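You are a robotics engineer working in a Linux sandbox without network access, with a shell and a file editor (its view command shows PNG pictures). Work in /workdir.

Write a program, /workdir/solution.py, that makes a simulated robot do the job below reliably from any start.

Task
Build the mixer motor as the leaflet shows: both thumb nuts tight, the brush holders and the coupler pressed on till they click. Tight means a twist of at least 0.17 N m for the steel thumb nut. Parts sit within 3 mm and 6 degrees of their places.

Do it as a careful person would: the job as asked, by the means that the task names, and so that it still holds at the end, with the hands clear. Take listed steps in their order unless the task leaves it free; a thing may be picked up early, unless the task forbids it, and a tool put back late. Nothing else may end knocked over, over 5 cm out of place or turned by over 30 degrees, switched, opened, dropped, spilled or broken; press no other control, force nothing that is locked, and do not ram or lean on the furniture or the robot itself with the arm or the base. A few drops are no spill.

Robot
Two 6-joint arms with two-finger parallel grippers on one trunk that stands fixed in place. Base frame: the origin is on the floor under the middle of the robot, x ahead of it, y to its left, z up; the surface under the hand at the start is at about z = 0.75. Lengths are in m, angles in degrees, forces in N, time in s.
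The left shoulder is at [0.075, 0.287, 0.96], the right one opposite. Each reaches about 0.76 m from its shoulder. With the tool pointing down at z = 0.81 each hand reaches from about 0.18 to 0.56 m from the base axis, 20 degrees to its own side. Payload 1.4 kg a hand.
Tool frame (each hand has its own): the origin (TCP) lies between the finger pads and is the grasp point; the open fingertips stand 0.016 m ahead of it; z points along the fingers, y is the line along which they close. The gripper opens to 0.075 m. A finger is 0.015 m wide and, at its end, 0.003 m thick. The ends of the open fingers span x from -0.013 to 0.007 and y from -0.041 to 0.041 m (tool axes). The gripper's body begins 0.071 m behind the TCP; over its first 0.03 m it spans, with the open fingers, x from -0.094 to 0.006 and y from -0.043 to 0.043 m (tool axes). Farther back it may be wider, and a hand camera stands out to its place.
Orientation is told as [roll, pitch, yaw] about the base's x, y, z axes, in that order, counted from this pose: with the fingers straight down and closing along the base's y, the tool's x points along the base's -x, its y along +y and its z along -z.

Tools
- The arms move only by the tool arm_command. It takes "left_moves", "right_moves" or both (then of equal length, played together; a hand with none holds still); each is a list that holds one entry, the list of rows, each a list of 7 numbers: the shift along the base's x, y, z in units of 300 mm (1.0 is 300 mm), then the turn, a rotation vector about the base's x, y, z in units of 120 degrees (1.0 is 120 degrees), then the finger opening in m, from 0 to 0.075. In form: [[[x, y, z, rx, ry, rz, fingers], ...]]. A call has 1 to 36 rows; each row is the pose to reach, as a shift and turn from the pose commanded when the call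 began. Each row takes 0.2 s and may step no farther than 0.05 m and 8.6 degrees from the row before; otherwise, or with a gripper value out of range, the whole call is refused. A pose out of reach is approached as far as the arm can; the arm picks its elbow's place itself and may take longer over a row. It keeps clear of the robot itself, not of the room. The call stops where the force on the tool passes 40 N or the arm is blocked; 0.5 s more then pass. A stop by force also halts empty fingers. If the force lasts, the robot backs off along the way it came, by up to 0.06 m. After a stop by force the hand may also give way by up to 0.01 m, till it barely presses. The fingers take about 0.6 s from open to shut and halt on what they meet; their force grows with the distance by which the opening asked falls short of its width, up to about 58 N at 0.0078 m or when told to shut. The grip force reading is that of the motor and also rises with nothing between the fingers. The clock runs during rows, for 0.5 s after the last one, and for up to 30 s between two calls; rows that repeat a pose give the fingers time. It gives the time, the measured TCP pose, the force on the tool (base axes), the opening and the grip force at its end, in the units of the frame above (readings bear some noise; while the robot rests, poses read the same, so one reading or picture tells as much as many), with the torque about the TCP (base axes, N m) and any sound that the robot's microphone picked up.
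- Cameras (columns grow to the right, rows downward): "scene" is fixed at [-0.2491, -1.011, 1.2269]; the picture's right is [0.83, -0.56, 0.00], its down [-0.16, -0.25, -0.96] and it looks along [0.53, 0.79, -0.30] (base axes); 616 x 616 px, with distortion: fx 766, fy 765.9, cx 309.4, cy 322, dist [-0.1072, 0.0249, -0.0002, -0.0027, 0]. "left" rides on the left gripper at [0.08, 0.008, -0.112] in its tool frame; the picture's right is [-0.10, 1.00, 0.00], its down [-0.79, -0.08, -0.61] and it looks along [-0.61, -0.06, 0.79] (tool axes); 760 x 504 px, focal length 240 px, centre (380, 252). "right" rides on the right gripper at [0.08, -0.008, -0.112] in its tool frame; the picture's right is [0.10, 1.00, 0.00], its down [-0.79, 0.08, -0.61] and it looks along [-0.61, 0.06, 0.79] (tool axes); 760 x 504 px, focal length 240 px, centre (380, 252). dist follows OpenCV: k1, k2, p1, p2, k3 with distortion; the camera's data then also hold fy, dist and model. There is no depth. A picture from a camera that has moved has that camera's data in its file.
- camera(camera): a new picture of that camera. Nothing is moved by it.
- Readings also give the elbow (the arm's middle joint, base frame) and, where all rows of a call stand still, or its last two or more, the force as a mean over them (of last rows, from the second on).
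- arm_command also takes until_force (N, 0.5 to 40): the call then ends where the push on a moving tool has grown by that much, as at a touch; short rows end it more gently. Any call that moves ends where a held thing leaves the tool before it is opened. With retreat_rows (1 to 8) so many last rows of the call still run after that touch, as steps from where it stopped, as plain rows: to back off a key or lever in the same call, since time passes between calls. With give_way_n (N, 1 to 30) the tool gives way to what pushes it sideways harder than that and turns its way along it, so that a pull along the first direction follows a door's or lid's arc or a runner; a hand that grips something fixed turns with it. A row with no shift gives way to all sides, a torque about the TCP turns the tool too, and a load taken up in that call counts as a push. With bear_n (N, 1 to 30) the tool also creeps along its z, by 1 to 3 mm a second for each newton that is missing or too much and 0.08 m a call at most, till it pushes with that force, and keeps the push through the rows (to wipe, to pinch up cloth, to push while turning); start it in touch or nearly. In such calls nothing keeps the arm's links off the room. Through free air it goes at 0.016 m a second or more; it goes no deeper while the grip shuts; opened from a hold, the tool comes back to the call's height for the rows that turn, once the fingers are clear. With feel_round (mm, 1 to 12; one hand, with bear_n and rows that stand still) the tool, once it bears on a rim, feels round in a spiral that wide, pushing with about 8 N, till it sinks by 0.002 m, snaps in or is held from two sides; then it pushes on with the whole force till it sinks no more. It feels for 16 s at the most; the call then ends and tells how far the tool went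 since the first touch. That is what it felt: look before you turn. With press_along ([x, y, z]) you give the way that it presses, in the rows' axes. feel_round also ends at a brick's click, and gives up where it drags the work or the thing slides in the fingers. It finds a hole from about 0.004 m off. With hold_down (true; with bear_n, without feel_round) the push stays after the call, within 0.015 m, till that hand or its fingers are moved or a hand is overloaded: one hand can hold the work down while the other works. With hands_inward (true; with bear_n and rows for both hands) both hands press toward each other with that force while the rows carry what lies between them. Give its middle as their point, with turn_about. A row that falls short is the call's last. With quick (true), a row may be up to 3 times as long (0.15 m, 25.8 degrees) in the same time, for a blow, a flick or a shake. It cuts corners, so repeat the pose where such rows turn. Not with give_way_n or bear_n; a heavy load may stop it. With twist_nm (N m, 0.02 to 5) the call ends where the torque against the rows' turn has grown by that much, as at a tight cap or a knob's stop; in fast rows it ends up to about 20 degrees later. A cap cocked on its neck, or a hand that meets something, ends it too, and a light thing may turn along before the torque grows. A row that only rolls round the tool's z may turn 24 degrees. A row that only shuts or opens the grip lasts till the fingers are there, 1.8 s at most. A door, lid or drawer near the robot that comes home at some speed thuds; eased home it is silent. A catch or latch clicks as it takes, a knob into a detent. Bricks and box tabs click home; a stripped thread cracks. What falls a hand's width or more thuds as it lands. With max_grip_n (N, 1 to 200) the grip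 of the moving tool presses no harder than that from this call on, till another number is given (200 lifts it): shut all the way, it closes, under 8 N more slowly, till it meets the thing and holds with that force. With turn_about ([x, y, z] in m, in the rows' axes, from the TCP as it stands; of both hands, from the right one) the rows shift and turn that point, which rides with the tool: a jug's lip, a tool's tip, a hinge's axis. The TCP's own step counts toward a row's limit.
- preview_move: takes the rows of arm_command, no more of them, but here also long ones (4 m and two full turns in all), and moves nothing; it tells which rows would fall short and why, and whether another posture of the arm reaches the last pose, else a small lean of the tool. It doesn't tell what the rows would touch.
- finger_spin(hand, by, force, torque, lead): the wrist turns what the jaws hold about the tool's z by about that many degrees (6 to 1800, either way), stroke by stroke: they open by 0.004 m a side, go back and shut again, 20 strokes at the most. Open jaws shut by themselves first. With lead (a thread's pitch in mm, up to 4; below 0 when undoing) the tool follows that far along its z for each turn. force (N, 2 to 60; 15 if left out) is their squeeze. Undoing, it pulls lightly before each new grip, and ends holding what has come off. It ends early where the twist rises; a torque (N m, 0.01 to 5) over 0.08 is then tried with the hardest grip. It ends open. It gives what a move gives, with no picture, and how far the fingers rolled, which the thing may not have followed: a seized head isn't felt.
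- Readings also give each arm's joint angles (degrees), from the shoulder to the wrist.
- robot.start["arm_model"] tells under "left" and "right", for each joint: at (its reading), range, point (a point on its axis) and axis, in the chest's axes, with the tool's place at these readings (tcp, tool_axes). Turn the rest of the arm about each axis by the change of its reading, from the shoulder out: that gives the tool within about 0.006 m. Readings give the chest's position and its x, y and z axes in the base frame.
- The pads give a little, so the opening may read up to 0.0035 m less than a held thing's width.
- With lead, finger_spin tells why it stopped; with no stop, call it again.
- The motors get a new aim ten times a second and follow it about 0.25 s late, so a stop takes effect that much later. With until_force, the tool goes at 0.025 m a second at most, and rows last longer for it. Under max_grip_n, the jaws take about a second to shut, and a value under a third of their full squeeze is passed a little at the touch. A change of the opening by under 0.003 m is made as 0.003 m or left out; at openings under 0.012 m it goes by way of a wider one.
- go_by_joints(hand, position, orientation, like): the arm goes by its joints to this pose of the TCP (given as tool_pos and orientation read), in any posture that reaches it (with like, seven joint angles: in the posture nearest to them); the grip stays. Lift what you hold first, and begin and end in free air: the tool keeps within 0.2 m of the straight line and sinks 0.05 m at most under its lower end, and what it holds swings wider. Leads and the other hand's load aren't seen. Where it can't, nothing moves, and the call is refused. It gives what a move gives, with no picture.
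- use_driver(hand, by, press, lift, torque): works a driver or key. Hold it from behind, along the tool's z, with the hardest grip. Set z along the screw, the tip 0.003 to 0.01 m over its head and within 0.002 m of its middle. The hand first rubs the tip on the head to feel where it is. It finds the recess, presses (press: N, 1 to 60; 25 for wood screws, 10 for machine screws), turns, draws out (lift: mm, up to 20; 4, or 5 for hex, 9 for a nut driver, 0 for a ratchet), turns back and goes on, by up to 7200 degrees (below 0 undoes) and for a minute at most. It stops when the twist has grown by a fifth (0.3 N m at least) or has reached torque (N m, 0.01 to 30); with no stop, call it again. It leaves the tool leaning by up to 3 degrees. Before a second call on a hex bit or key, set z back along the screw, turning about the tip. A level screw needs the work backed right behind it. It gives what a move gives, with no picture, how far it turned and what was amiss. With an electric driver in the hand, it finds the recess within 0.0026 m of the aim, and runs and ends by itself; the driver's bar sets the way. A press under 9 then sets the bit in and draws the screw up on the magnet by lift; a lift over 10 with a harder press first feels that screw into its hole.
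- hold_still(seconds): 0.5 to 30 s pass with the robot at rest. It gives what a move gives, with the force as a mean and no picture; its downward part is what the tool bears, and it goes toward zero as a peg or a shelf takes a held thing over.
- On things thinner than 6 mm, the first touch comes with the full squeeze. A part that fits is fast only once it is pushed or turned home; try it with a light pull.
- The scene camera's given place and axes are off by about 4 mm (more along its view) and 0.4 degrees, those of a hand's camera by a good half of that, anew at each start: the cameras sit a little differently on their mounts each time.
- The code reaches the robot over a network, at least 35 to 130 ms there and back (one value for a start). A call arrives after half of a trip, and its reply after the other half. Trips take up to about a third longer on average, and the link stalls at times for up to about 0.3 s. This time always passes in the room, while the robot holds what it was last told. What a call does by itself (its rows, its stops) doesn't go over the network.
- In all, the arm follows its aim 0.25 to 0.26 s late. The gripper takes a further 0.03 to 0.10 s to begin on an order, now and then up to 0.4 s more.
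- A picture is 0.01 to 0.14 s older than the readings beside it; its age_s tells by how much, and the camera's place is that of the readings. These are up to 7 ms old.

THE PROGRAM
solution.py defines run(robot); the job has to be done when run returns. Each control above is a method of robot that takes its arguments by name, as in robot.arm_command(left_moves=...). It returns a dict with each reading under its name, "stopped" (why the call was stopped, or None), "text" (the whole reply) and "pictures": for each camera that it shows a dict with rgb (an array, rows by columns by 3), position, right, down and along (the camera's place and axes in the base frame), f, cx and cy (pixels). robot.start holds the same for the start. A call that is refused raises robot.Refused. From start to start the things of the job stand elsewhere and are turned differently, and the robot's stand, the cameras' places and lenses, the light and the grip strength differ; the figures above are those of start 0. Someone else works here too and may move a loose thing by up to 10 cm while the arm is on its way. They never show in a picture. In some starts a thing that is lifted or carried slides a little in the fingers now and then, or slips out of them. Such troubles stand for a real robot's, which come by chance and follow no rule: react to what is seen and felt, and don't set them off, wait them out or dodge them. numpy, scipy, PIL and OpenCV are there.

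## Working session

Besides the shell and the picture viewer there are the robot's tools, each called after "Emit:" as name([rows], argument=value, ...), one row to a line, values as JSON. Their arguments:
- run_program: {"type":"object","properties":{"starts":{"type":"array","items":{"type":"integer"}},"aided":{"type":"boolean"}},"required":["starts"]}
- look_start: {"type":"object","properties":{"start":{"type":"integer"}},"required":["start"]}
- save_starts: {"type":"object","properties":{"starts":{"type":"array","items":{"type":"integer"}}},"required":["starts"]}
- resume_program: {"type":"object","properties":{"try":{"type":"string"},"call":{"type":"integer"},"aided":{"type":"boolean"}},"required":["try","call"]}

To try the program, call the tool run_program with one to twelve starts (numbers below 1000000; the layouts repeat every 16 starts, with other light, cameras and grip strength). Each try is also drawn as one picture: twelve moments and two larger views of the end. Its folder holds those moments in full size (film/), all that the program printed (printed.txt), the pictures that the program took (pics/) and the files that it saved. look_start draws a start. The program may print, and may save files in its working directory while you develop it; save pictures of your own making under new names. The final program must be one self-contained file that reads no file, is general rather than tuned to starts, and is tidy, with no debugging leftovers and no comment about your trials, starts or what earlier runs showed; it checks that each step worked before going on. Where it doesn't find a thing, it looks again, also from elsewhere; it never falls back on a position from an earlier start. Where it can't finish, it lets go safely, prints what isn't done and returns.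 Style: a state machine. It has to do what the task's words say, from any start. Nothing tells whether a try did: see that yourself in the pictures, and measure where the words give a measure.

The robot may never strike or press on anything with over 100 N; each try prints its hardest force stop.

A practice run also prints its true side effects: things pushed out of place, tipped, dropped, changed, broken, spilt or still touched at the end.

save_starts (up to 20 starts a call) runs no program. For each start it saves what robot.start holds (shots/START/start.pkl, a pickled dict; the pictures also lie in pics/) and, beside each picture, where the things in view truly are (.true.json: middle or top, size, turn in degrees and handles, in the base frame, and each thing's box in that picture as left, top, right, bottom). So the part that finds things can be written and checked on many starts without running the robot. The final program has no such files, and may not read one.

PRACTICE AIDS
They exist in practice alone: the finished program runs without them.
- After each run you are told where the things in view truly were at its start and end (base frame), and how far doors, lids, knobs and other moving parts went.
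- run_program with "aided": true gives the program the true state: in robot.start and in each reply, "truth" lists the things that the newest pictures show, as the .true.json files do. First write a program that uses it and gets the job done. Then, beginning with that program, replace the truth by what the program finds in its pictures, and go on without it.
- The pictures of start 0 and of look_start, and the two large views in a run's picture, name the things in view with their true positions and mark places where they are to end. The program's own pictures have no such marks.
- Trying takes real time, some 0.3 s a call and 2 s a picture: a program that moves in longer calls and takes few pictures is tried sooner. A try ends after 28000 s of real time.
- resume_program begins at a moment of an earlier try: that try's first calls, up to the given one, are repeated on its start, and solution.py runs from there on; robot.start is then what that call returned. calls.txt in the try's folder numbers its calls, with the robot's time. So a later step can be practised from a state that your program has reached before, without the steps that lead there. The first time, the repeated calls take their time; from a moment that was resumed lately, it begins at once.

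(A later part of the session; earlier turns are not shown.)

```bash
cd /workdir; cat src/a_geometry.py src/b_shape.py src/c_catalog.py
```

```text
from dataclasses import dataclass
from enum import Enum, auto
from functools import cached_property, lru_cache
from itertools import product

import cv2
import numpy as np
from scipy import sparse
from scipy.sparse.csgraph import connected_components
from scipy.spatial import ConvexHull, cKDTree
from scipy.spatial.transform import Rotation

MM = 1e-3
UP = np.array([0.0, 0.0, 1.0])
BENCH = 0.75
STEP = np.array([MM, MM, MM, np.radians(1), np.radians(1), np.radians(1)])      # a pose step in mm and degrees


# ---------------------------------------------------------------- geometry

def pose(rotation=np.eye(3), position=(0, 0, 0)):
    T = np.zeros(np.broadcast_shapes(np.shape(rotation)[:-2], np.shape(position)[:-1]) + (4, 4))
    T[..., :3, :3], T[..., :3, 3], T[..., 3, 3] = rotation, position, 1
    return T


def turn(vector):
    return Rotation.from_rotvec(vector).as_matrix()


def turn_vector(rotation):
    return Rotation.from_matrix(rotation).as_rotvec()


def about(axis, degrees):
    c, s = np.cos(np.radians(degrees)), np.sin(np.radians(degrees))
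    i, j = (("xyz".index(axis) + k) % 3 for k in (1, 2))
    R = np.tile(np.eye(3), np.shape(degrees) + (1, 1))
    R[..., i, i], R[..., i, j], R[..., j, i], R[..., j, j] = c, -s, s, c
    return R


def inverse(T):
    return np.linalg.inv(T)


def carry(T, points):
    """Points given in T's axes, in the axes that T is given in. With many T, one set of points for each."""
    origin = T[:3, 3] if T.ndim == 2 else T[..., None, :3, 3]
    return np.asarray(points) @ np.swapaxes(T[..., :3, :3], -1, -2) + origin


def shifted(T, shift):
    return pose(T[..., :3, :3], T[..., :3, 3] + shift)


def nudged(T, step):
    """T shifted by step[:3] and turned about its own origin by step[3:]."""
    return pose(turn(step[..., 3:]) @ T[..., :3, :3], T[..., :3, 3] + step[..., :3])


def gap(A, B):
    """The step that nudges A to B."""
    turning = turn_vector(B[..., :3, :3] @ np.swapaxes(A[..., :3, :3], -1, -2))
    return np.concatenate([B[..., :3, 3] - A[..., :3, 3], turning], -1)


def heading(T):
    return angle(T[..., 1, 0], T[..., 0, 0])


def angle(y, x):
    return np.degrees(np.arctan2(y, x))


def wrap(degrees, period=360):
    return (degrees + period / 2) % period - period / 2


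def length(v):
    return np.linalg.norm(v, axis=-1)


def unit(v):
    return v / np.maximum(length(v), 1e-12)[..., None]


def half_spaces(points):
    """Rows [n, d] of the convex hull of points: n.p + d < 0 inside."""
    return np.unique(ConvexHull(points).equations.round(7), axis=0)


# ---------------------------------------------------------------- shapes

class Shape:
    """Edges, solids and colour marks of a thing. Built in mm, kept in m."""

    def __init__(self, spacing=2.0):
        self.spacing = spacing
        self.points, self.tangents, self.skin = np.zeros((3, 0, 3))
        self.barrels, self.solids, self.colour, self.marks = [], [], None, None

    def _edge(self, points, tangents):
        self.points = np.vstack([self.points, points * MM])
        self.tangents = np.vstack([self.tangents, tangents])
        return self

    def line(self, a, b):
        a, b = np.array(a, float), np.array(b, float)
        n = max(1, round(length(b - a) / self.spacing))
        return self._edge(a + (b - a) * (np.arange(n)[:, None] + 0.5) / n, np.tile(unit(b - a), (n, 1)))

    def loop(self, corners, *heights):
        for z in heights:
            for a, b in zip(corners, np.roll(corners, -1, 0)):
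                self.line([*a, z], [*b, z])
        return self

    def posts(self, corners, z0, z1):
        for corner in corners:
            self.line([*corner, z0], [*corner, z1])
        return self

    def circle(self, r, *heights, at=(0, 0), arc=(0, 360)):
        span = arc[1] - arc[0]
        n = max(round(12 * span / 360), round(np.radians(span) * r / self.spacing))
        a = np.radians(arc[0] + span * (np.arange(n) + 0.5) / n)
        for z in heights:
            self._edge(np.c_[at[0] + r * np.cos(a), at[1] + r * np.sin(a), np.full(n, z)],
                       np.c_[-np.sin(a), np.cos(a), np.zeros(n)])
        return self

    def prism(self, corners, z0, z1):
        """A convex solid: it hides what lies behind it and is in the gripper's way."""
        self.solids.append(half_spaces(np.array([[*c, z] for c in corners for z in (z0, z1)]) * MM))
        middle = np.mean(corners, 0)
        rim = np.vstack([spaced(a, b, 7)[:-1] for a, b in zip(corners, np.roll(corners, -1, 0))])
        rings = int(length(rim - middle).min() / 9) + 1
        lid = np.vstack([middle + (rim - middle) * k / rings for k in range(1, rings + 1)])
        layers = [np.c_[rim, np.full(len(rim), z)] for z in spaced(z0, z1, 8)[:-1]] + [np.c_[lid, np.full(len(lid), z1)]]
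        self.skin = np.vstack([self.skin] + [layer * MM for layer in layers])
        return self

    def barrel(self, r, z0, z1, at=(0, 0)):
        """An upright cylinder; its two outline edges depend on the view."""
        heights = spaced(z0, z1, min(self.spacing, (z1 - z0) / 3))[1:-1]
        self.barrels.append((np.array([[*at, z] for z in heights]) * MM, r * MM))
        return self.prism(ring(r, 6 if r < 5 else 12, at), z0, z1)

    def paint(self, colour, corners, *heights):
        self.colour, self.marks = np.array(colour), np.array([[*c, z] for c in corners for z in heights]) * MM
        return self

    def join(self, other, T):
        """Takes in another shape, placed at T."""
        self._edge(carry(T, other.points) / MM, other.tangents @ T[:3, :3].T)
        self.skin = np.vstack([self.skin, carry(T, other.skin)])
        self.barrels += [(carry(T, centres), r) for centres, r in other.barrels]
        self.solids += [planes @ inverse(T) for planes in other.solids]
        return self

    def outline(self, eye):
        """Edge points and tangents that show from eye, in the shape's own axes."""
        points, tangents = [self.points], [self.tangents]
        for centres, r in self.barrels:
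            axis = unit(centres[-1] - centres[0])
            across = np.cross(axis, eye - centres[0])
            c = r / max(length(across), r)
            for side in (1, -1):
                points.append(centres + r * (c * np.cross(unit(across), axis) + side * np.sqrt(1 - c * c) * unit(across)))
                tangents.append(np.tile(axis, (len(centres), 1)))
        points, tangents = np.vstack(points), np.vstack(tangents)
        shown = ~hidden(eye, points, self.solids)
        return points[shown], tangents[shown]


def spaced(a, b, step):
    """Even steps from a to b, both included."""
    return np.linspace(a, b, int(np.ceil(np.linalg.norm(np.subtract(b, a)) / step)) + 1)


def ring(r, n, at=(0, 0)):
    a = np.arange(n) * 2 * np.pi / n
    return np.c_[at[0] + r * np.cos(a), at[1] + r * np.sin(a)]


def rectangle(half_x, half_y, at=(0, 0)):
    return mirrored([(half_x, half_y)]) + at


def mirrored(quarter):
    """A polygon from the corners of its first quadrant."""
    q = np.array(quarter, float)
    return np.vstack([q, q[::-1] * [-1, 1], -q, q[::-1] * [1, -1]])


def hidden(eye, points, solids, skin=0.6 * MM):
    """Which points lie behind one of the convex solids (shrunk by skin), seen from eye."""
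    out = np.zeros(len(points), bool)
    for planes in solids:
        start = planes[:, :3] @ eye + planes[:, 3] + skin
        slope = (points - eye) @ planes[:, :3].T
        slope[np.abs(slope) < 1e-9] = 1e-9
        cut = -start / slope
        enter = np.where(slope < 0, cut, 0).max(1)
        leave = np.where(slope > 0, cut, 1).min(1)
        out |= enter < np.minimum(leave, 1)
    return out


# ---------------------------------------------------------------- the parts

STUD_X, STUD_TOP, SOCKET_Y = 40, 108, 28      # mm, in the frame's axes
PLANK = 8                                     # mm, the peg board's thickness
RED, GOLD, NAVY, COPPER = (180, 93, 78), (102, 73, 34), (56, 59, 80), (168, 95, 55)
STEEL, SLATE, BLACK = (175, 171, 162), (72, 66, 61), (52, 42, 32)


def frame_shape():
    plate = mirrored([(64.4, 38.5), (62.7, 42.7), (58.5, 44.4)])
    shape = Shape(3.0).loop(plate, 1, 11).prism(plate, 0, 11.5)
    shape.spacing = 2.0
    shape.circle(16.9, 21.9).circle(13.3, 20.9).barrel(16.9, 12, 21)
    for side in (1, -1):
        block = rectangle(10, 11.6, (0, side * SOCKET_Y))
        shape.loop(block, 27.3).loop(rectangle(5.2, 7.2, (0, side * SOCKET_Y)), 28).prism(block, 12, 27.6)
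        shape.barrel(2.95, 12, STUD_TOP - 3, (side * STUD_X, 0)).circle(1.5, STUD_TOP, at=(side * STUD_X, 0))
        shape.prism(ring(1.5, 3, (side * STUD_X, 0)), STUD_TOP - 3, STUD_TOP)
    return shape


def bearing_shape():
    shape = Shape().circle(12.9, 0.5, 9.4).barrel(12.9, 0.3, 9.6)
    return shape.circle(10.35, 0, 10).circle(6.9, 0, 10).circle(4.3, 0.6, 9.4).paint(RED, ring(8.6, 12), 0, 10)


def pillar_shape(height, colour):
    shape = Shape().circle(6.87, 0.6, height - 0.7).circle(3.5, 0.5, height - 0.5).barrel(6.9, 0.3, height - 0.3)
    return shape.paint(colour, ring(6.9, 12), 0.35 * height, 0.65 * height)


def holder_shape():
    body, peg = rectangle(7.8, 12.3), rectangle(4.9, 6.9)
    shape = Shape().loop(body, 9.1, 22.7).posts(body, 9.5, 22.5).prism(body, 9, 22.8)
    shape.loop(peg, 0.4).posts(peg, 1, 9).prism(peg, 0, 9)
    for side in (1, -1):
        plate = [(x, side * 14, z) for x, z in rectangle(4.4, 4.1, (0, 16))]
        for a, b in zip(plate, plate[1:] + plate[:1]):
            shape.line(a, b)
    return shape.prism(rectangle(4.2, 14.5), 12, 20).paint(SLATE, rectangle(7.8, 6), 12, 16, 20)


def stator_shape():
    core = mirrored([(48, 9), (21.5, 28)])
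    shape = Shape(2.5).loop(core, 5.2, 27.5).posts(core, 6, 27).prism(core, 5, 27.7).circle(18.4, 5.2, 27.5)
    for side in (1, -1):
        shape.circle(3.2, 5.2, 27.5, at=(side * STUD_X, 0))
        winding = [(x, side * y) for x, y in ((-18, 17), (-9, 26), (9, 26), (18, 17))]
        shape.prism(winding, 27.7, 32).prism(winding, 1, 5)
    return shape


def armature_shape():
    shape = Shape().barrel(4, 2, 10).barrel(6.5, 10, 13).barrel(10, 13, 27).barrel(16, 28, 33)
    shape.barrel(17, 33.5, 54).barrel(15.4, 54, 61).barrel(6.5, 64, 73).barrel(3.95, 73, 121.5)
    shape.circle(10, 13).circle(17, 34, 54).circle(15.4, 61).circle(6.5, 73).circle(3.0, 122.7)
    return shape.paint(COPPER, ring(11, 12), 63)


def bridge_shape():
    plate = mirrored([(50, 8), (14, 19)])
    shape = Shape(2.5).loop(plate, 0.2, 6.8).prism(plate, 0, 7)
    shape.circle(16.86, 12.3).circle(13.25, 11.2).prism(ring(16.86, 12), 7, 11.3)
    for side in (1, -1):
        shape.circle(3.2, 0, 7, at=(side * STUD_X, 0))
    return shape


def nut_shape():
    shape = Shape().circle(12.5, 4.5, 13.3).circle(2.95, 0.3, 13.6).barrel(12.5, 4.5, 13.7).barrel(7, 0, 4.5)
    return shape.paint(STEEL, ring(8.6, 12), 14)


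def fan_shape():
    shape = Shape().circle(27, 8).circle(8.5, 17.7).circle(4.2, 17.7).prism(ring(27, 16), 6.3, 8)
    shape.prism(ring(8.5, 8), 0, 17.7)
    for direction in ring(1, 12):
        shape.line([*direction * 11, 18], [*direction * 26, 18])
    shape.skin = np.vstack([shape.skin, np.c_[ring(27, 24), np.full(24, 18)] * MM])
    return shape


def coupler_shape():
    shape = Shape().circle(14.8, 0.7, 15).barrel(14.85, 0.3, 15.3).prism(ring(11, 8), 15.3, 18)
    return shape.paint(BLACK, ring(14.85, 12), 5, 10)


def board_shape():
    plank, block = rectangle(99.7, 21.7), rectangle(21.7, 21.7, (78, 0))
    shape = Shape(3.0).loop(plank, 0.3, 7.8).prism(plank, 0, PLANK).loop(block, 21.8).prism(block, 8, 22)
    for x in (-82, -44, -6, 32):
        shape.barrel(2.7, 8, 22, (x, 0))
    return shape.circle(4.4, 22, at=(78, 0))


@dataclass(eq=False)
class Kind:
    name: str
    shape: Shape
    height: float                   # mm
    count: int = 1
    period: float = 0               # degrees after which it looks the same; 0 if it is round
    rests: tuple = ((0, 0),)        # how it can lie: turn about its y, height of its origin (mm)
    reversible: bool = False        # the same upside down

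    def __post_init__(self):
        self.radius = length(self.shape.skin[:, :2]).max()
        self.middle = np.array([0, 0, self.height / 2 * MM])
        self.extent = length(self.shape.skin - self.middle).max()

    def resting(self, rest, yaw, spot):
        """Its pose with its middle over spot."""
        tip, lift = rest
        R = about("z", yaw) @ about("y", tip)
        return pose(R, np.append(spot, BENCH + lift * MM) - (R @ self.middle) * [1, 1, 0])


FRAME = Kind("frame", frame_shape(), STUD_TOP, period=180)
BEARING = Kind("bearing", bearing_shape(), 10, 2, rests=((0, 0), (90, 13)), reversible=True)
HOLDER = Kind("brush holder", holder_shape(), 23, 2, 180, rests=((90, 7.9), (0, 0), (180, 23)))
BRASS = Kind("brass pillar", pillar_shape(38, GOLD), 38, 2, rests=((0, 0), (90, 7)), reversible=True)
STATOR = Kind("stator", stator_shape(), 33, period=180)
ARMATURE = Kind("armature", armature_shape(), 123, rests=((0, 0), (90, 17)))
BLUE = Kind("blue pillar", pillar_shape(20, NAVY), 20, 2, rests=((0, 0), (90, 7)), reversible=True)
BRIDGE = Kind("bridge", bridge_shape(), 13, period=180)
NUT = Kind("thumb nut", nut_shape(), 14, 2, rests=((0, 0), (90, 12.5), (180, 14)))
FAN = Kind("fan", fan_shape(), 18, period=30)
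COUPLER = Kind("coupler", coupler_shape(), 18, rests=((0, 0), (90, 15), (180, 18)))
BOARD = Kind("peg board", board_shape(), 22, period=360)
KINDS = (FRAME, BOARD, STATOR, BRIDGE, FAN, ARMATURE, BEARING, COUPLER, HOLDER, NUT, BRASS, BLUE)


@dataclass(eq=False)
class Thing:
    kind: Kind
    pose: np.ndarray
    rest: tuple = (0, 0)

    @property
    def settled(self):
        """Its pose, put exactly at the height and tilt of its rest."""
        return self.kind.resting(self.rest, angle(-self.pose[0, 1], self.pose[1, 1]), self.middle[:2])

    @property
    def middle(self):
        return carry(self.pose, self.kind.middle)

    @property
    def skin(self):
        return carry(self.pose, self.kind.shape.skin)

    @property
    def turns(self):
        """Whether a turn about the vertical changes its looks."""
        return self.kind.period > 0 or abs(self.pose[2, 2]) < 0.9
```

```bash
cd /workdir; cat src/d_arm.py src/e_view.py src/f_calibrate.py
```

```text
# ---------------------------------------------------------------- arm kinematics

SIDES = {"left": 1, "right": -1}
DOWN = np.diag([-1.0, 1.0, -1.0])       # tool axes with the fingers straight down
SHOULDER_OUT, UPPER_ARM, FOREARM, WRIST_LINK = 0.02, 0.264, 0.2523, 0.0739
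WRIST_TO_TCP = np.array([0.044, 0.0, 0.1664])
WIDEST = 0.075


def arm_root(hand):
    return np.array([0.06, 0.3 * SIDES[hand], 0.96])


def tool_axes(yaw, pitch=0.0, lean=0.0):
    """Fingers down, turned by yaw; pitch lowers the hand camera, lean rolls sideways."""
    return about("z", yaw) @ about("y", -np.asarray(pitch)) @ about("x", lean) @ DOWN


def joints_for(hand, T):
    """Swing, upper arm and forearm elevation, pitch, lean and roll in degrees. Out of reach, the arm is stretched."""
    R = T[..., :3, :3]
    wrist = T[..., :3, 3] - R @ WRIST_TO_TCP - arm_root(hand)
    swing = angle(wrist[..., 1], wrist[..., 0])
    R = about("z", -swing) @ R
    pitch = angle(R[..., 0, 2], -R[..., 2, 2])
    lean = np.degrees(np.arcsin(np.clip(R[..., 1, 2], -1, 1)))
    roll = angle(-R[..., 1, 0], R[..., 1, 1])
    out = length(wrist[..., :2]) - SHOULDER_OUT - WRIST_LINK * np.sin(np.radians(pitch))
    up = wrist[..., 2] + WRIST_LINK * np.cos(np.radians(pitch))
    span = np.hypot(out, up)
    fold = (span ** 2 + UPPER_ARM ** 2 - FOREARM ** 2) / (2 * span * UPPER_ARM)
    upper = np.arctan2(up, out) + np.arccos(np.clip(fold, -1, 1))
    fore = angle(up - UPPER_ARM * np.sin(upper), out - UPPER_ARM * np.cos(upper))
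    return np.stack([swing, np.degrees(upper), fore, pitch, lean, roll], -1)


def chain(hand, q):
    """The tool pose, and the places of shoulder, elbow, forearm's end and wrist."""
    swing, upper, fore, pitch, lean, roll = np.moveaxis(q, -1, 0)
    plane = about("z", swing)
    points = [arm_root(hand) + SHOULDER_OUT * plane[..., 0]]
    for link, elevation in ((UPPER_ARM, upper), (FOREARM, fore), (WRIST_LINK, pitch - 90)):
        points.append(points[-1] + link * (plane @ about("y", -elevation))[..., 0])
    R = tool_axes(swing, pitch, lean) @ about("z", -roll)
    return pose(R, points[-1] + R @ WRIST_TO_TCP), np.stack(points, -2)


def joint_room(hand, q):
    """Degrees left to the nearest joint limit; negative where the pose cannot be had."""
    swing, upper, fore, pitch, lean, roll = np.moveaxis(q, -1, 0)
    room = np.stack([100 - np.abs(swing), 135 - upper, (upper - fore - 8) / 2, 161 - upper + fore,
                     88 - np.abs(76.24 + fore - pitch), 88 - np.abs(lean), 118 - np.abs(roll)])
    return room.min(0)


def camera_mount(hand):
    side = SIDES[hand]
    along, right = unit(np.array([-0.08, -0.008 * side, 0.104])), unit(np.array([-0.1 * side, 1, 0]))
    return pose(np.c_[right, np.cross(along, right), along], [0.08, 0.008 * side, -0.1115])


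# ---------------------------------------------------------------- the gripper's bulk (tool axes)

def finger_corners(profile):
    """The finger on the +y side, shut; it thickens from the tip to its root."""
    return np.array([(x, y, z) for x, z in profile for y in (0, np.interp(-z, [-16, 0, 55], [3, 6, 20.5]))]) * MM


def box_corners(x0, x1, half_y, z0, z1):
    return np.array([(x, y, z) for x in (x0, x1) for y in (-half_y, half_y) for z in (z0, z1)]) * MM


FINGER = [finger_corners([(6.5, 16), (-5, 16), (-38, -20), (-38, -68), (6.5, -68), (6.5, -55)]),
          finger_corners([(-36, -18), (-96, -51), (-96, -68), (-36, -68), (-36, -55)])]
BODY = [box_corners(-94, 6, 47, -101, -68), box_corners(-75, -13, 31, -200, -100)]
CAMERA = [box_corners(72, 105, 24, -140, -106), box_corners(-15, 75, 12, -132, -114)]


def gripper_pieces(opening):
    fingers = [(piece + [0, opening / 2, 0]) * [1, side, 1] for side in (1, -1) for piece in FINGER]
    return fingers + BODY


@lru_cache(maxsize=None)
def gripper_solids(opening_mm):
    return [half_spaces(piece) for piece in gripper_pieces(opening_mm * MM)]


# ---------------------------------------------------------------- what the readings miss

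class Calibration:
    """Joint offsets, sag, and the errors of an arm's root and camera mount (degrees and mm)."""

    USUAL = np.r_[np.zeros(6), 0.04, 0.04, 0.45, 0.82, 0, 0, 0.5, 0, -0.8, 0, np.zeros(6)]
    SPREAD = np.r_[0.3, 0.6, 0.7, 2.3, 1.5, 2.8, 0.015, 0.02, 0.15, 0.1,
                   0.5, 0.5, 0.9, 0.2, 0.35, 0.3, 1.7, 1.5, 2.0, 0.2, 0.2, 0.2]

    def __init__(self, hand, values=USUAL):
        self.hand, self.values = hand, values
        anchor = pose(DOWN, [0.39, 0.3 * SIDES[hand], 0.88])        # mid-reach, where the read position is right
        q = joints_for(hand, anchor)
        self.root = (nudged(pose(position=anchor[:3, 3]), values[10:16] * STEP)
                     @ pose(position=-chain(hand, q + self.bend(q))[0][:3, 3]))
        self.mount = nudged(camera_mount(hand), values[16:22] * STEP)

    def bend(self, q):
        """By how much the true joints differ from the read ones."""
        T, points = chain(self.hand, q)
        plane = about("z", q[..., 0])
        hand_middle = T[..., :3, 3] + T[..., :3, :3] @ [-0.035, 0, -0.09]
        out = (np.concatenate([points, hand_middle[..., None, :]], -2) * plane[..., None, :, 0]).sum(-1)
        weights = np.array([0, 11.8, 8.8, 3.9, 7.8])
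        loads = [-(out[..., k + 1:] - out[..., k, None]) @ weights[k + 1:] for k in range(3)]
        lean_axis = (plane @ about("y", -q[..., 3]))[..., 0]
        loads.append((np.cross(hand_middle - points[..., 3, :], -weights[-1] * UP) * lean_axis).sum(-1))
        bend = np.broadcast_to(self.values[:6], q.shape).copy()
        bend[..., 1:5] += np.stack(loads, -1) * self.values[6:10]
        bend[..., 1:4] = np.cumsum(bend[..., 1:4], -1)
        return bend

    def tool_at(self, q):
        """The true tool pose at these read joints."""
        return self.root @ chain(self.hand, q + self.bend(q))[0]

    def joints_for(self, T):
        """The joints to be read with the tool truly at T."""
        true = joints_for(self.hand, inverse(self.root) @ T)
        return true - self.bend(true - self.bend(true))


# ---------------------------------------------------------------- pictures

TONE_SCALE = 8000.0
TONES = (np.log(np.arange(256) + 30.0) * TONE_SCALE).astype(np.uint16)
VIEW_SLACK = np.array([0.4, 0.45, 0.3, 0.06, 0.06, 0.12])       # mm and degrees that a calibration leaves open


class View:
    """A picture of a hand camera, with the place that it was taken from."""

    def __init__(self, picture, calibration, joints, opening):
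        self.rgb = np.ascontiguousarray(picture["rgb"], np.uint8)
        self.focal, self.centre = picture["f"], np.array([picture["cx"], picture["cy"]]) - 0.5
        self.hand, self.joints, self.opening = calibration.hand, joints, opening
        self.mount = calibration.mount
        self.camera = calibration.tool_at(joints) @ self.mount

    @property
    def eye(self):
        return self.camera[:3, 3]

    @property
    def tool(self):
        return self.camera @ inverse(self.mount)

    def local(self, points):
        return (points - self.eye) @ self.camera[:3, :3]

    def project(self, points):
        local = self.local(points)
        return self.focal * local[..., :2] / np.maximum(local[..., 2:], 0.005) + self.centre

    def slopes(self, points):
        """How the pixels of points move when these are shifted: [point, pixel axis, base axis]."""
        local = self.local(points)
        depth = np.maximum(local[:, 2], 0.005)[:, None, None]
        axes = self.camera[:3, :3].T
        return self.focal * (axes[:2] - local[:, :2, None] / depth * axes[2]) / depth

    def rays(self, pixels):
        return np.c_[(pixels - self.centre) / self.focal, np.ones(len(pixels))] @ self.camera[:3, :3].T

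    def covers(self, points):
        pixels = self.project(points)
        size = np.array(self.rgb.shape[1::-1])
        return (self.local(points)[..., 2] > 0.02) & (pixels > 3).all(-1) & (pixels < size - 4).all(-1)

    def sees(self, points):
        """In the picture and beside the gripper."""
        seen = self.covers(points)
        pixels = self.project(points[seen]).astype(int)
        seen[seen] = self.open_field[pixels[:, 1], pixels[:, 0]] > 0
        return seen

    def behind(self, points, things):
        """Which points the gripper or one of the things hides."""
        to_tool = inverse(self.tool)
        out = hidden(self.mount[:3, 3], carry(to_tool, points), gripper_solids(round(self.opening / MM)), -1.0 * MM)
        for thing in things:
            to_thing = inverse(thing.pose)
            out |= hidden(carry(to_thing, self.eye), carry(to_thing, points), thing.kind.shape.solids, -0.3 * MM)
        return out

    @cached_property
    def open_field(self):
        mask = np.full(self.rgb.shape[:2], 255, np.uint8)
        for piece in gripper_pieces(self.opening):
            corners = self.project(carry(self.tool, np.maximum(piece, [-1, -1, -0.15])))
            cv2.fillConvexPoly(mask, cv2.convexHull(corners.round().astype(np.int32)), 0)
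        return cv2.erode(mask, np.ones((15, 15), np.uint8))

    @cached_property
    def tones(self):
        return cv2.GaussianBlur(TONES[self.rgb], (0, 0), 0.6)

    @cached_property
    def edgels(self):
        """Pixel, normal (as an angle) and weight of every point on an edge."""
        gx, gy = (cv2.Scharr(self.tones, cv2.CV_32F, *d, scale=1 / 16 / TONE_SCALE) for d in ((1, 0), (0, 1)))
        total = np.ones((1, 3), np.float32) / 3
        xx, yy, xy = (cv2.transform(term, total) for term in (gx * gx, gy * gy, gx * gy))
        strength = np.sqrt(np.hypot(xx - yy, 2 * xy))
        floor = max(0.03, 3 * np.median(strength[::5, ::5]))
        rows, columns = np.nonzero(strength[1:-1, 1:-1] > floor)
        at = rows + 1, columns + 1
        normal = 0.5 * np.arctan2(2 * xy[at], xx[at] - yy[at])
        pixels, across = np.c_[at[1], at[0]].astype(np.float32), np.c_[np.cos(normal), np.sin(normal)]
        before, here, after = sample(strength, pixels - across), strength[at], sample(strength, pixels + across)
        ridge = (here > before) & (here >= after)
        pixels += across * (0.5 * (before - after) / np.minimum(before + after - 2 * here, -1e-6))[:, None]
        weight = here ** 2 / (here ** 2 + (2 * floor) ** 2)
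        return pixels[ridge], normal[ridge], weight[ridge]

    @cached_property
    def edge_field(self):
        """Per pixel, the edges near it as a vector at twice their normal's angle."""
        return gather(*self.edgels, self.rgb.shape[:2], 1.0)

    def colours(self, points):
        return sample(self.rgb, self.project(points)).astype(float)


def sample(image, pixels):
    flat = pixels.reshape(-1, 2).astype(np.float32)
    padded = np.zeros((-(-(len(flat) + 1) // 256) * 256, 2), np.float32)
    padded[:len(flat)] = flat
    values = cv2.remap(image, padded.reshape(-1, 256, 2), None, cv2.INTER_LINEAR, borderMode=cv2.BORDER_REPLICATE)
    return values.reshape((-1,) + image.shape[2:])[:len(flat)].reshape(pixels.shape[:-1] + image.shape[2:])


def gather(spots, normal, weight, size, blur):
    """Edge points as a field of doubled-angle vectors; a clear line gives length 1."""
    corner = np.floor(spots).astype(int)
    keep = (corner >= 0).all(1) & (corner < np.array(size[::-1]) - 1).all(1)
    corner, share, normal, weight = corner[keep], (spots - corner)[keep], normal[keep], weight[keep]
    index = (corner[:, 1] * size[1] + corner[:, 0])[:, None] + [0, 1, size[1], size[1] + 1]
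    shares = (np.c_[1 - share[:, 1], share[:, 1]][:, :, None] * np.c_[1 - share[:, 0], share[:, 0]][:, None]).reshape(-1, 4)
    field = np.dstack([np.bincount(index.ravel(), (shares * (weight * wave(2 * normal))[:, None]).ravel(),
                                   size[0] * size[1]).reshape(size) for wave in (np.cos, np.sin)])
    return cv2.GaussianBlur(field.astype(np.float32), (0, 0), blur) * float(np.sqrt(2 * np.pi * (blur ** 2 + 1 / 6)))


# ---------------------------------------------------------------- calibration from the survey's pictures

def find_tracks(views):
    """Spots seen in several views: view index, spot index and pixel of each sighting."""
    sift = cv2.SIFT_create(1100, contrastThreshold=0.012, enable_precise_upscale=True)
    pixels, looks = [], []
    for view in views:
        keys, look = sift.detectAndCompute(cv2.cvtColor(view.rgb, cv2.COLOR_RGB2GRAY), view.open_field)
        pixels.append(np.array([key.pt for key in keys]).reshape(-1, 2))
        looks.append(np.sqrt(look / look.sum(1, keepdims=True)) if keys else np.zeros((0, 128), np.float32))
    first = np.cumsum([0] + [len(p) for p in pixels])
    rays = [unit(view.rays(p)) for view, p in zip(views, pixels)]
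    links = [np.zeros((0, 2), int)]
    for i, j in zip(*np.triu_indices(len(views), 1)):
        if length(views[i].eye - views[j].eye) > 0.45 or min(len(pixels[i]), len(pixels[j])) < 12:
            continue
        likeness = looks[i] @ looks[j].T
        a, b = np.arange(len(likeness)), likeness.argmax(1)
        mutual, best = likeness.argmax(0)[b] == a, likeness[a, b]
        likeness[a, b] = 0
        meet = np.abs(np.cross(rays[i], rays[j][b]) @ unit(views[j].eye - views[i].eye)) < 0.13
        keep = mutual & meet & (1 - best < 0.6 * (1 - likeness.max(1)))
        if keep.sum() >= 12:
            a, b = a[keep], b[keep]
            flat = [(pixels[k][m] - views[k].centre) / views[k].focal for k, m in ((i, a), (j, b))]
            fits = cv2.findEssentialMat(*flat, np.eye(3), cv2.RANSAC, 0.99, 0.8 / views[i].focal, 200)[1]
            if fits is not None and fits.sum() >= 10:
                links.append(np.c_[a + first[i], b + first[j]][fits.ravel() > 0])
    links = np.vstack(links)
    spot = connected_components(sparse.coo_matrix((np.ones(len(links)), links.T), (first[-1],) * 2), False)[1]
    seen_in = np.repeat(np.arange(len(views)), np.diff(first))
    view_count = np.bincount(np.unique(np.c_[spot, seen_in], axis=0)[:, 0])
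    keep = ((view_count >= 2) & (view_count >= 0.85 * np.bincount(spot)))[spot]
    return seen_in[keep], np.unique(spot[keep], return_inverse=True)[1], np.vstack(pixels)[keep]


def summed(index, values, count):
    return (sparse.csr_matrix((np.ones(len(index)), (index, np.arange(len(index)))), (count, len(index)))
            @ values.reshape(len(index), -1)).reshape((count,) + values.shape[1:])


def adjust_cameras(views, calibrations, information, pull):
    """One Gauss-Newton step on the views' places and the arms' calibrations, given what the pictures ask
    of the places (in mm and degrees). Returns the places' steps."""
    count, size = 6 * len(views), len(Calibration.SPREAD)
    H, g = np.zeros((count + 2 * size,) * 2), np.zeros(count + 2 * size)
    H[:count, :count], g[:count] = information, pull
    columns = {hand: count + k * size + np.arange(size) for k, hand in enumerate(SIDES)}
    for hand, own in columns.items():
        values = calibrations[hand].values
        H[own, own] += Calibration.SPREAD ** -2
        g[own] += (Calibration.USUAL - values) / Calibration.SPREAD ** 2
        taken = [i for i, view in enumerate(views) if view.hand == hand]
        if not taken:
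            continue
        joints = np.array([views[i].joints for i in taken])
        trials = [Calibration(hand, values + step) for step in np.vstack([np.zeros(size), 1e-3 * np.eye(size)])]
        expected, *varied = (trial.tool_at(joints) @ trial.mount for trial in trials)
        slopes = np.stack([gap(expected, other) / STEP * 1e3 for other in varied], -1)
        misses = gap(expected, np.array([views[i].camera for i in taken])) / STEP
        for i, slope, miss in zip(taken, slopes, misses):
            J, used = np.c_[-np.eye(6), slope] / VIEW_SLACK[:, None], np.r_[6 * i + np.arange(6), own]
            H[np.ix_(used, used)] += J.T @ J
            g[used] += J.T @ (miss / VIEW_SLACK)
    step = np.linalg.solve(H, g)
    for hand, own in columns.items():
        calibrations[hand] = Calibration(hand, calibrations[hand].values + step[own])
    steps = step[:count].reshape(-1, 6)
    for view, own in zip(views, steps):
        view.camera, view.mount = nudged(view.camera, own * STEP), calibrations[view.hand].mount
    return steps


def calibrate_by_spots(views, calibrations):
    """Bundle adjustment on textured spots. Returns the well-known spots, and what they tell of the views' places."""
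    seen_in, spot, pixels = find_tracks(views)
    count, groups = spot.max() + 1, [seen_in == i for i in range(len(views))]
    block_rows = 6 * seen_in[:, None, None] + np.arange(6)[:, None] + np.zeros(3, int)
    block_columns = 3 * spot[:, None, None] + np.arange(3) + np.zeros((6, 1), int)

    def blocks(values):
        return sparse.csr_matrix((values.ravel(), (block_rows.ravel(), block_columns.ravel())),
                                 (6 * len(views), 3 * count))

    def each(function, values):
        return np.concatenate([function(view, values[group]) for view, group in zip(views, groups)])

    for tolerance in (12, 5, 2, 1, 0.7, 0.7):
        eyes, rays = np.array([view.eye for view in views])[seen_in], unit(each(View.rays, pixels))
        across = np.eye(3) - rays[:, :, None] * rays[:, None] + 1e-6 * np.eye(3)
        places = np.linalg.solve(summed(spot, across, count), summed(spot, across @ (eyes + rays)[..., None], count))[..., 0]
        for _ in range(3):
            points = places[spot]
            miss = pixels - each(View.project, points)
            weight = (each(View.local, points)[:, 2] > 0.05) / (1 + (length(miss) / tolerance) ** 2) / tolerance ** 2
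            to_point = each(View.slopes, points) * MM
            arms = (points - np.array([view.eye for view in views])[seen_in]) / MM
            to_view = -np.dstack([to_point, np.cross(arms[:, None], to_point) * np.radians(1)])
            point_T, view_T = (np.swapaxes(J, 1, 2) * weight[:, None, None] for J in (to_point, to_view))
            V = summed(spot, point_T @ to_point, count) + 1e-5 * np.eye(3)
            point_pull = summed(spot, point_T @ miss[..., None], count)[..., 0]
            V, link = np.linalg.inv(V), view_T @ to_point
            W, Y = blocks(link), blocks(link @ V[spot])
            information = (sparse.block_diag(summed(seen_in, view_T @ to_view, len(views))) - Y @ W.T).toarray()
            pull = summed(seen_in, view_T @ miss[..., None], len(views)).ravel() - Y @ point_pull.ravel()
            steps = adjust_cameras(views, calibrations, information, pull)
            places += (V @ (point_pull - (W.T @ steps.ravel()).reshape(-1, 3))[..., None])[..., 0] * MM
    agree = np.bincount(spot, length(miss) < 1.0)
    sure = (agree >= np.maximum(2, 0.7 * np.bincount(spot))) & (np.trace(V, axis1=1, axis2=2) < 5 ** 2)
    return places[sure], (information, pull - information @ steps.ravel())
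```

```bash
cd /workdir; cat src/g_fit.py src/h_find.py
```

```text
# ---------------------------------------------------------------- fitting models to pictures

ON_BENCH = np.array([20, 20, 0.3, 0.1, 0.1, 20.0])      # how far a pose may be off, in mm and degrees


class Sighting:
    """The edges of one thing that should show in one view."""

    def __init__(self, view, thing, others=()):
        self.view, shape = view, thing.kind.shape
        points, tangents = shape.outline(carry(inverse(thing.pose), view.eye))
        placed = carry(thing.pose, points)
        keep = view.covers(placed)
        if keep.any():
            keep[keep] = ~view.behind(placed[keep], in_line(view.eye, thing, others))
        self.share = keep.mean()
        self.points, self.tangents = points[keep], tangents[keep]
        run = (view.slopes(placed[keep]) @ (self.tangents @ thing.pose[:3, :3].T)[..., None])[..., 0]
        self.weights = np.minimum(length(run) * shape.spacing * MM / 2.5, 1)
        self.along = unit(run)
        self.across = self.along[:, ::-1] * [1, -1]
        self.size = self.weights.sum()

    def scores(self, poses):
        """For each pose, how much of the outline lies on edges of the right direction."""
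        pick = slice(None, None, len(self.points) // 120 + 1)
        field = sample(self.view.edge_field, self.view.project(carry(poses, self.points[pick])))
        x, y = self.across[pick].T
        return (field * np.c_[x * x - y * y, 2 * x * y]).sum(-1) @ self.weights[pick] * pick.step

    def misses(self, T, reach):
        """Pixels from each model point to the edge that fits it best, and how clear that edge is."""
        steps = np.arange(-reach - 1, reach + 1.01, 0.5)
        line = self.view.project(carry(T, self.points))[:, None] + steps[:, None] * self.across[:, None]
        tones = sum(sample(self.view.tones, line + k * self.along[:, None]) / 3 / TONE_SCALE for k in (-0.8, 0, 0.8))
        slope = length(tones[:, 2:] - tones[:, :-2])
        before, here, after = slope[:, :-2], slope[:, 1:-1], slope[:, 2:]
        miss = steps[2:-2] + 0.25 * (before - after) / np.minimum(before + after - 2 * here, -1e-9)
        clear = ((here > before) & (here >= after)) * here ** 2 / (here ** 2 + 0.07 ** 2)
        best = np.arange(len(miss)), (clear * here ** 0.3 * np.exp(-0.5 * (miss / (0.6 * reach)) ** 2)).argmax(1)
        return np.clip(miss[best], -reach, reach), clear[best]

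    def terms(self, T, reach):
        """Normal equations for a step (mm, degrees) of T."""
        miss, clear = self.misses(T, reach)
        placed = carry(T, self.points)
        J = (self.across[:, None] @ self.view.slopes(placed))[:, 0]
        J = np.c_[J, np.cross(placed - T[:3, 3], J)] * STEP
        weighted = J.T * (self.weights * clear / (1 + (miss / (0.3 * reach)) ** 2))
        return weighted @ J, weighted @ miss

    def match(self, T):
        """The weight of the model points that lie on an edge, beyond those that would by chance."""
        miss, clear = self.misses(T, 2.5)
        close = max(0.6, 0.4 * MM * self.view.focal / self.view.local(T[:3, 3])[2])
        return self.weights @ (clear * (1.4 * np.exp(-0.5 * (miss / close) ** 2) - 0.4))


def in_line(eye, thing, others):
    """Those of the others that may stand between eye and thing."""
    sight, found = thing.middle - eye, []
    for other in others:
        to_other = other.middle - eye
        along = np.clip(to_other @ sight / (sight @ sight), 0, 1)
        if other is not thing and length(to_other - along * sight) < other.kind.extent + thing.kind.extent:
            found.append(other)
    return found


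def sightings(thing, views, others=(), most=6):
    """The views that show most of the thing."""
    near = [view for view in views if view.local(thing.middle)[2] > 0.03 and length(view.eye - thing.middle) < 0.6]
    found = [Sighting(view, thing, others) for view in near if view.covers(thing.skin[::5]).any()]
    return sorted((s for s in found if s.size > 4 and s.share > 0.25), key=lambda s: -s.size)[:most]


def refine(thing, seen, spread, reaches=(3, 2.5, 2, 1.5, 1.5), expected=None, axes=np.eye(3)):
    """Moves the thing onto the edges seen. spread, in the given axes, tells how far it may be from expected."""
    expected = thing.pose if expected is None else expected
    frame = np.kron(np.eye(2), axes)
    prior, slack = frame @ np.diag(spread ** -2.0) @ frame.T, np.diag(VIEW_SLACK[:3] ** -2)
    shifts = np.zeros((len(seen), 3))
    for reach in reaches:
        H, g, own = prior.copy(), prior @ (gap(thing.pose, expected) / STEP), []
        for sighting, shift in zip(seen, shifts):
            Hv, gv = sighting.terms(shifted(thing.pose, shift * MM), reach)
            K = np.linalg.solve(Hv[:3, :3] + slack, np.c_[Hv[:3], gv[:3] - slack @ shift]) * (len(seen) > 1)
            H, g = H + Hv - Hv[:, :3] @ K[:, :6], g + gv - Hv[:, :3] @ K[:, 6]
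            own.append(K)
        step = np.linalg.solve(H, g)
        thing.pose = nudged(thing.pose, step * STEP)
        shifts += [K[:, 6] - K[:, :6] @ step for K in own]
    matches = [s.match(shifted(thing.pose, shift * MM)) for s, shift in zip(seen, shifts)]
    return sum(matches) / sum(s.size for s in seen)


def steps_grid(*axes):
    """All pose steps that combine the given values (mm and degrees)."""
    return np.stack(np.meshgrid(*axes, indexing="ij"), -1).reshape(-1, 6) * STEP


def either_way(limit, step):
    return step * np.arange(-round(limit / step), round(limit / step) + 1)


def best_of(poses, seen):
    return poses[np.argmax(sum(sighting.scores(poses) for sighting in seen))]


def relocate(thing, views, others=(), reach=6.0):
    """Finds a thing on the bench near where it is thought to be. Returns how well it matches (0 to 1)."""
    seen = sightings(thing, views, others)
    if not seen:
        return 0.0
    fine = np.degrees(1.5 * MM / thing.kind.radius)
    turns = either_way(min(3 * fine, 20), fine) if thing.turns else [0]
    shifts = either_way(reach, 1.0 if reach < 8 else 1.5)
    thing.pose = best_of(nudged(thing.settled, steps_grid(shifts, shifts, [0], [0], [0], turns)), seen[:3])
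    return refine(thing, sightings(thing, [s.view for s in seen], others) or seen, ON_BENCH)


def calibrate_by_things(views, calibrations, things, earlier):
    """Bundle adjustment on the things' edges, on top of the earlier equations: it ties the views to the bench."""
    seen = [sightings(thing, views, things, 8) for thing in things]
    moved = np.zeros(6 * len(views))
    for reach in (2.5, 2, 1.5, 1.5):
        information, pull, solutions = earlier[0].copy(), earlier[1] - earlier[0] @ moved, []
        for thing, own in zip(things, seen):
            H, link = np.diag(ON_BENCH ** -2.0), np.zeros((len(moved), 6))
            g = H @ (gap(thing.pose, thing.settled) / STEP)
            for sighting in own:
                Hv, gv = sighting.terms(thing.pose, reach)
                lever, at = -np.eye(6), 6 * views.index(sighting.view) + np.arange(6)
                lever[:3, 3:] = np.cross(np.eye(3), thing.pose[:3, 3] - sighting.view.eye) * np.radians(1) / MM
                information[np.ix_(at, at)] += lever.T @ Hv @ lever
                pull[at] += lever.T @ gv
                H, g, link[at] = H + Hv, g + gv, lever.T @ Hv
            solutions.append(np.linalg.solve(H, np.c_[link.T, g]))
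            information, pull = information - link @ solutions[-1][:, :-1], pull - link @ solutions[-1][:, -1]
        steps = adjust_cameras(views, calibrations, information, pull).ravel()
        moved += steps
        for thing, solution in zip(things, solutions):
            thing.pose = nudged(thing.pose, (solution[:, -1] - solution[:, :-1] @ steps) * STEP)


# ---------------------------------------------------------------- finding things on the bench

WORK_AREA = np.array([[0.15, -0.58], [0.74, 0.58]])
FOUND = 0.22        # a thing counts as seen from this rating on


class Relief:
    """The edges of several views, laid onto level planes over an area of the bench."""

    CELL = 2 * MM
    RIM = 56        # cells added all round, so that a thing may reach beyond the area

    def __init__(self, views, area):
        self.corner = area[0] - self.RIM * self.CELL
        self.inner = np.ceil((area[1] - area[0]) / self.CELL).astype(int)
        self.size = self.inner + 2 * self.RIM
        cells = np.stack(np.meshgrid(*map(np.arange, self.size)), -1)[::4, ::4]
        ground = np.dstack([self.corner + cells * self.CELL, np.full(cells.shape[:2], BENCH + 0.012)])
        cover = sum(view.sees(ground) * self.trust(view, ground) for view in views) + 0.15
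        self.cover = cv2.resize(cv2.blur(cover, (3, 3)).astype(np.float32), tuple(self.size))[..., None]
        self.edges, self.levels = [np.concatenate(part) for part in zip(*map(self.edges_of, views))], {}

    @staticmethod
    def trust(view, points):
        """Rises to 1 with the number of pixels on a square millimetre."""
        depth = np.maximum(view.local(points)[..., 2], 0.02)
        return np.minimum((view.focal * 1.2 * MM) ** 2 * (view.eye[2] - BENCH) / depth ** 3, 1)

    def edges_of(self, view):
        """Each edge point's place on the bench, its shift for a metre of height, its normal and its weight."""
        pixels, normal, weight = view.edgels
        rays, beside = view.rays(pixels), view.rays(pixels + np.c_[-np.sin(normal), np.cos(normal)])
        keep = (rays[:, 2] < -0.25) & (view.open_field[pixels[:, 1].astype(int), pixels[:, 0].astype(int)] > 0)
        slant, next_slant = (r[keep, :2] / r[keep, 2:] for r in (rays, beside))
        height = view.eye[2] - BENCH
        spots, run = view.eye[:2] - slant * height, (next_slant - slant) * height
        weight = weight[keep] * length(run) / self.CELL * self.trust(view, np.c_[spots, np.full(len(spots), BENCH)])
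        near = (spots > self.corner).all(1) & (spots < self.corner + self.size * self.CELL).all(1)
        keep = near & (length(spots - view.eye[:2]) < 0.45)
        return spots[keep], slant[keep], np.arctan2(run[keep, 1], run[keep, 0]), weight[keep]

    def level(self, k):
        if k not in self.levels:
            spots, slant, direction, weight = self.edges
            cells = (spots + slant * k * self.CELL - self.corner) / self.CELL
            field = gather(cells, direction, weight, tuple(self.size[::-1]), 0.55) / self.cover
            self.levels[k] = cv2.split(field)
        return self.levels[k]

    def sweep(self, kind, T):
        """For each cell, how well the level edges of a thing lying like T over that cell fit."""
        points, tangents = kind.shape.outline(carry(inverse(T), [0.002, 0.001, BENCH + 2]))
        points, tangents = carry(T, points) - BENCH * UP, tangents @ T[:3, :3].T
        flat = np.flatnonzero((np.abs(tangents[:, 2]) < 0.5) & (points[:, 2] > 2 * MM))
        flat = flat[np.linspace(0, len(flat) - 1, min(len(flat), 56)).astype(int)]
        total = np.zeros(self.inner[::-1], np.float32)
        for (i, j, k), (x, y) in zip(np.round(points[flat] / self.CELL).astype(int), unit(tangents[flat, :2])):
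            for field, share in zip(self.level(k), (x * x - y * y, 2 * x * y)):
                cv2.scaleAdd(field[self.RIM + j:, self.RIM + i:][:self.inner[1], :self.inner[0]], share, total, total)
        return total / len(flat)

    def candidates(self, kind, rest, count):
        """Things of the kind, resting so, where they fit best."""
        period = kind.period if rest[0] != 90 else 180 if kind.reversible else 360
        yaws = spaced(0, period, min(np.degrees(3 * MM / kind.extent), 15))[:-1] if period else [0]
        best, best_yaw = np.full(self.inner[::-1], -1, np.float32), np.zeros(self.inner[::-1], np.float32)
        for yaw in yaws:
            total = self.sweep(kind, kind.resting(rest, yaw, (0, 0)))
            best_yaw[total > best] = yaw
            np.maximum(best, total, out=best)
        rows, columns = np.nonzero((best >= cv2.dilate(best, np.ones((9, 9), np.uint8))) & (best > 0.04))
        order = np.argsort(-best[rows, columns])[:count]
        spots = self.corner + (np.c_[columns, rows][order] + self.RIM) * self.CELL
        return [Thing(kind, kind.resting(rest, yaw, spot), rest) for yaw, spot in zip(best_yaw[rows, columns][order], spots)]


def colour_fit(thing, views, others=()):
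    """How like the thing's own colour its marked places look (0 to 1)."""
    shape, fits = thing.kind.shape, []
    if shape.marks is None:
        return 1.0
    marks = carry(thing.pose, shape.marks)
    for view in views:
        shown = (view.covers(marks) & ~hidden(carry(inverse(thing.pose), view.eye), shape.marks, shape.solids, MM)
                 & ~view.behind(marks, in_line(view.eye, thing, others)))
        if shown.any():
            red, green, blue = np.log((np.median(view.colours(marks[shown]), 0) + 5) / (shape.colour + 5))
            fits.append(np.exp(-0.5 * ((green / 0.6) ** 2 + ((red - green) / 0.22) ** 2 + ((green - blue) / 0.27) ** 2)))
    return np.mean(fits) if fits else 0.5


def rate(thing, views, others=(), reach=3.0):
    """Settles the thing where it fits best nearby and rates it by edges and colour."""
    match = relocate(thing, views, others, reach)
    if match < FOUND:
        return match / 2
    return match * (0.4 + 0.6 * colour_fit(thing, [s.view for s in sightings(thing, views, others)], others))


def overlap(a, b):
    """Whether one of two things reaches well into the other."""
    if b.kind is BOARD and a.rest not in a.kind.rests:
        return False
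    if length(a.middle - b.middle) > a.kind.extent + b.kind.extent:
        return False
    return any(depth_in(carry(inverse(p.pose), np.vstack([q.skin, q.middle])), p.kind.shape.solids).max() > 2 * MM
               for p, q in ((a, b), (b, a)))


def depth_in(points, solids):
    """How deep each point lies in the solids; outside them, about minus its distance."""
    return np.max([-(points @ planes[:, :3].T + planes[:, 3]).max(-1) for planes in solids], 0)


def search(wanted, views, known, area=WORK_AREA, any_rest=False):
    """Looks for things of the wanted kinds beside the known ones, the large ones first."""
    relief, found = Relief(views, area), []
    for group in (KINDS[:2], KINDS[2:6], KINDS[6:]):
        rated, taken = [], known + found
        planks = [(board, Relief(views, bounds(board.skin))) for board in taken if board.kind is BOARD]
        for kind in (kind for kind in group if kind in wanted):
            for tip, lift in kind.rests if any_rest else kind.rests[:1]:
                things = relief.candidates(kind, (tip, lift), 3 * kind.count + 2 * len(wanted) // 3)
                things += [thing for board, plank in planks for thing in plank.candidates(kind, (tip, lift + PLANK), 2)
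                           if within(thing.middle, area) and stands_over(thing, board)]
                rated += [(rate(thing, views, taken), thing) for thing in things if not crowded(thing, taken)]
        for rating, thing in sorted(rated, key=lambda pair: -pair[0]):
            room = sum(other.kind is thing.kind for other in found) < wanted.count(thing.kind)
            if rating > FOUND and room and not crowded(thing, known + found):
                found.append(thing)
    return found


def crowded(thing, others):
    return any(overlap(thing, other) for other in others)


def stands_over(thing, board):
    return depth_in(carry(inverse(board.pose), np.append(thing.middle[:2], BENCH + 4 * MM)), board.kind.shape.solids) > -MM


def bounds(points, margin=0.0):
    return np.array([points[:, :2].min(0) - margin, points[:, :2].max(0) + margin])


def within(points, area):
    return (points[..., :2] >= area[0]).all(-1) & (points[..., :2] <= area[1]).all(-1)
```

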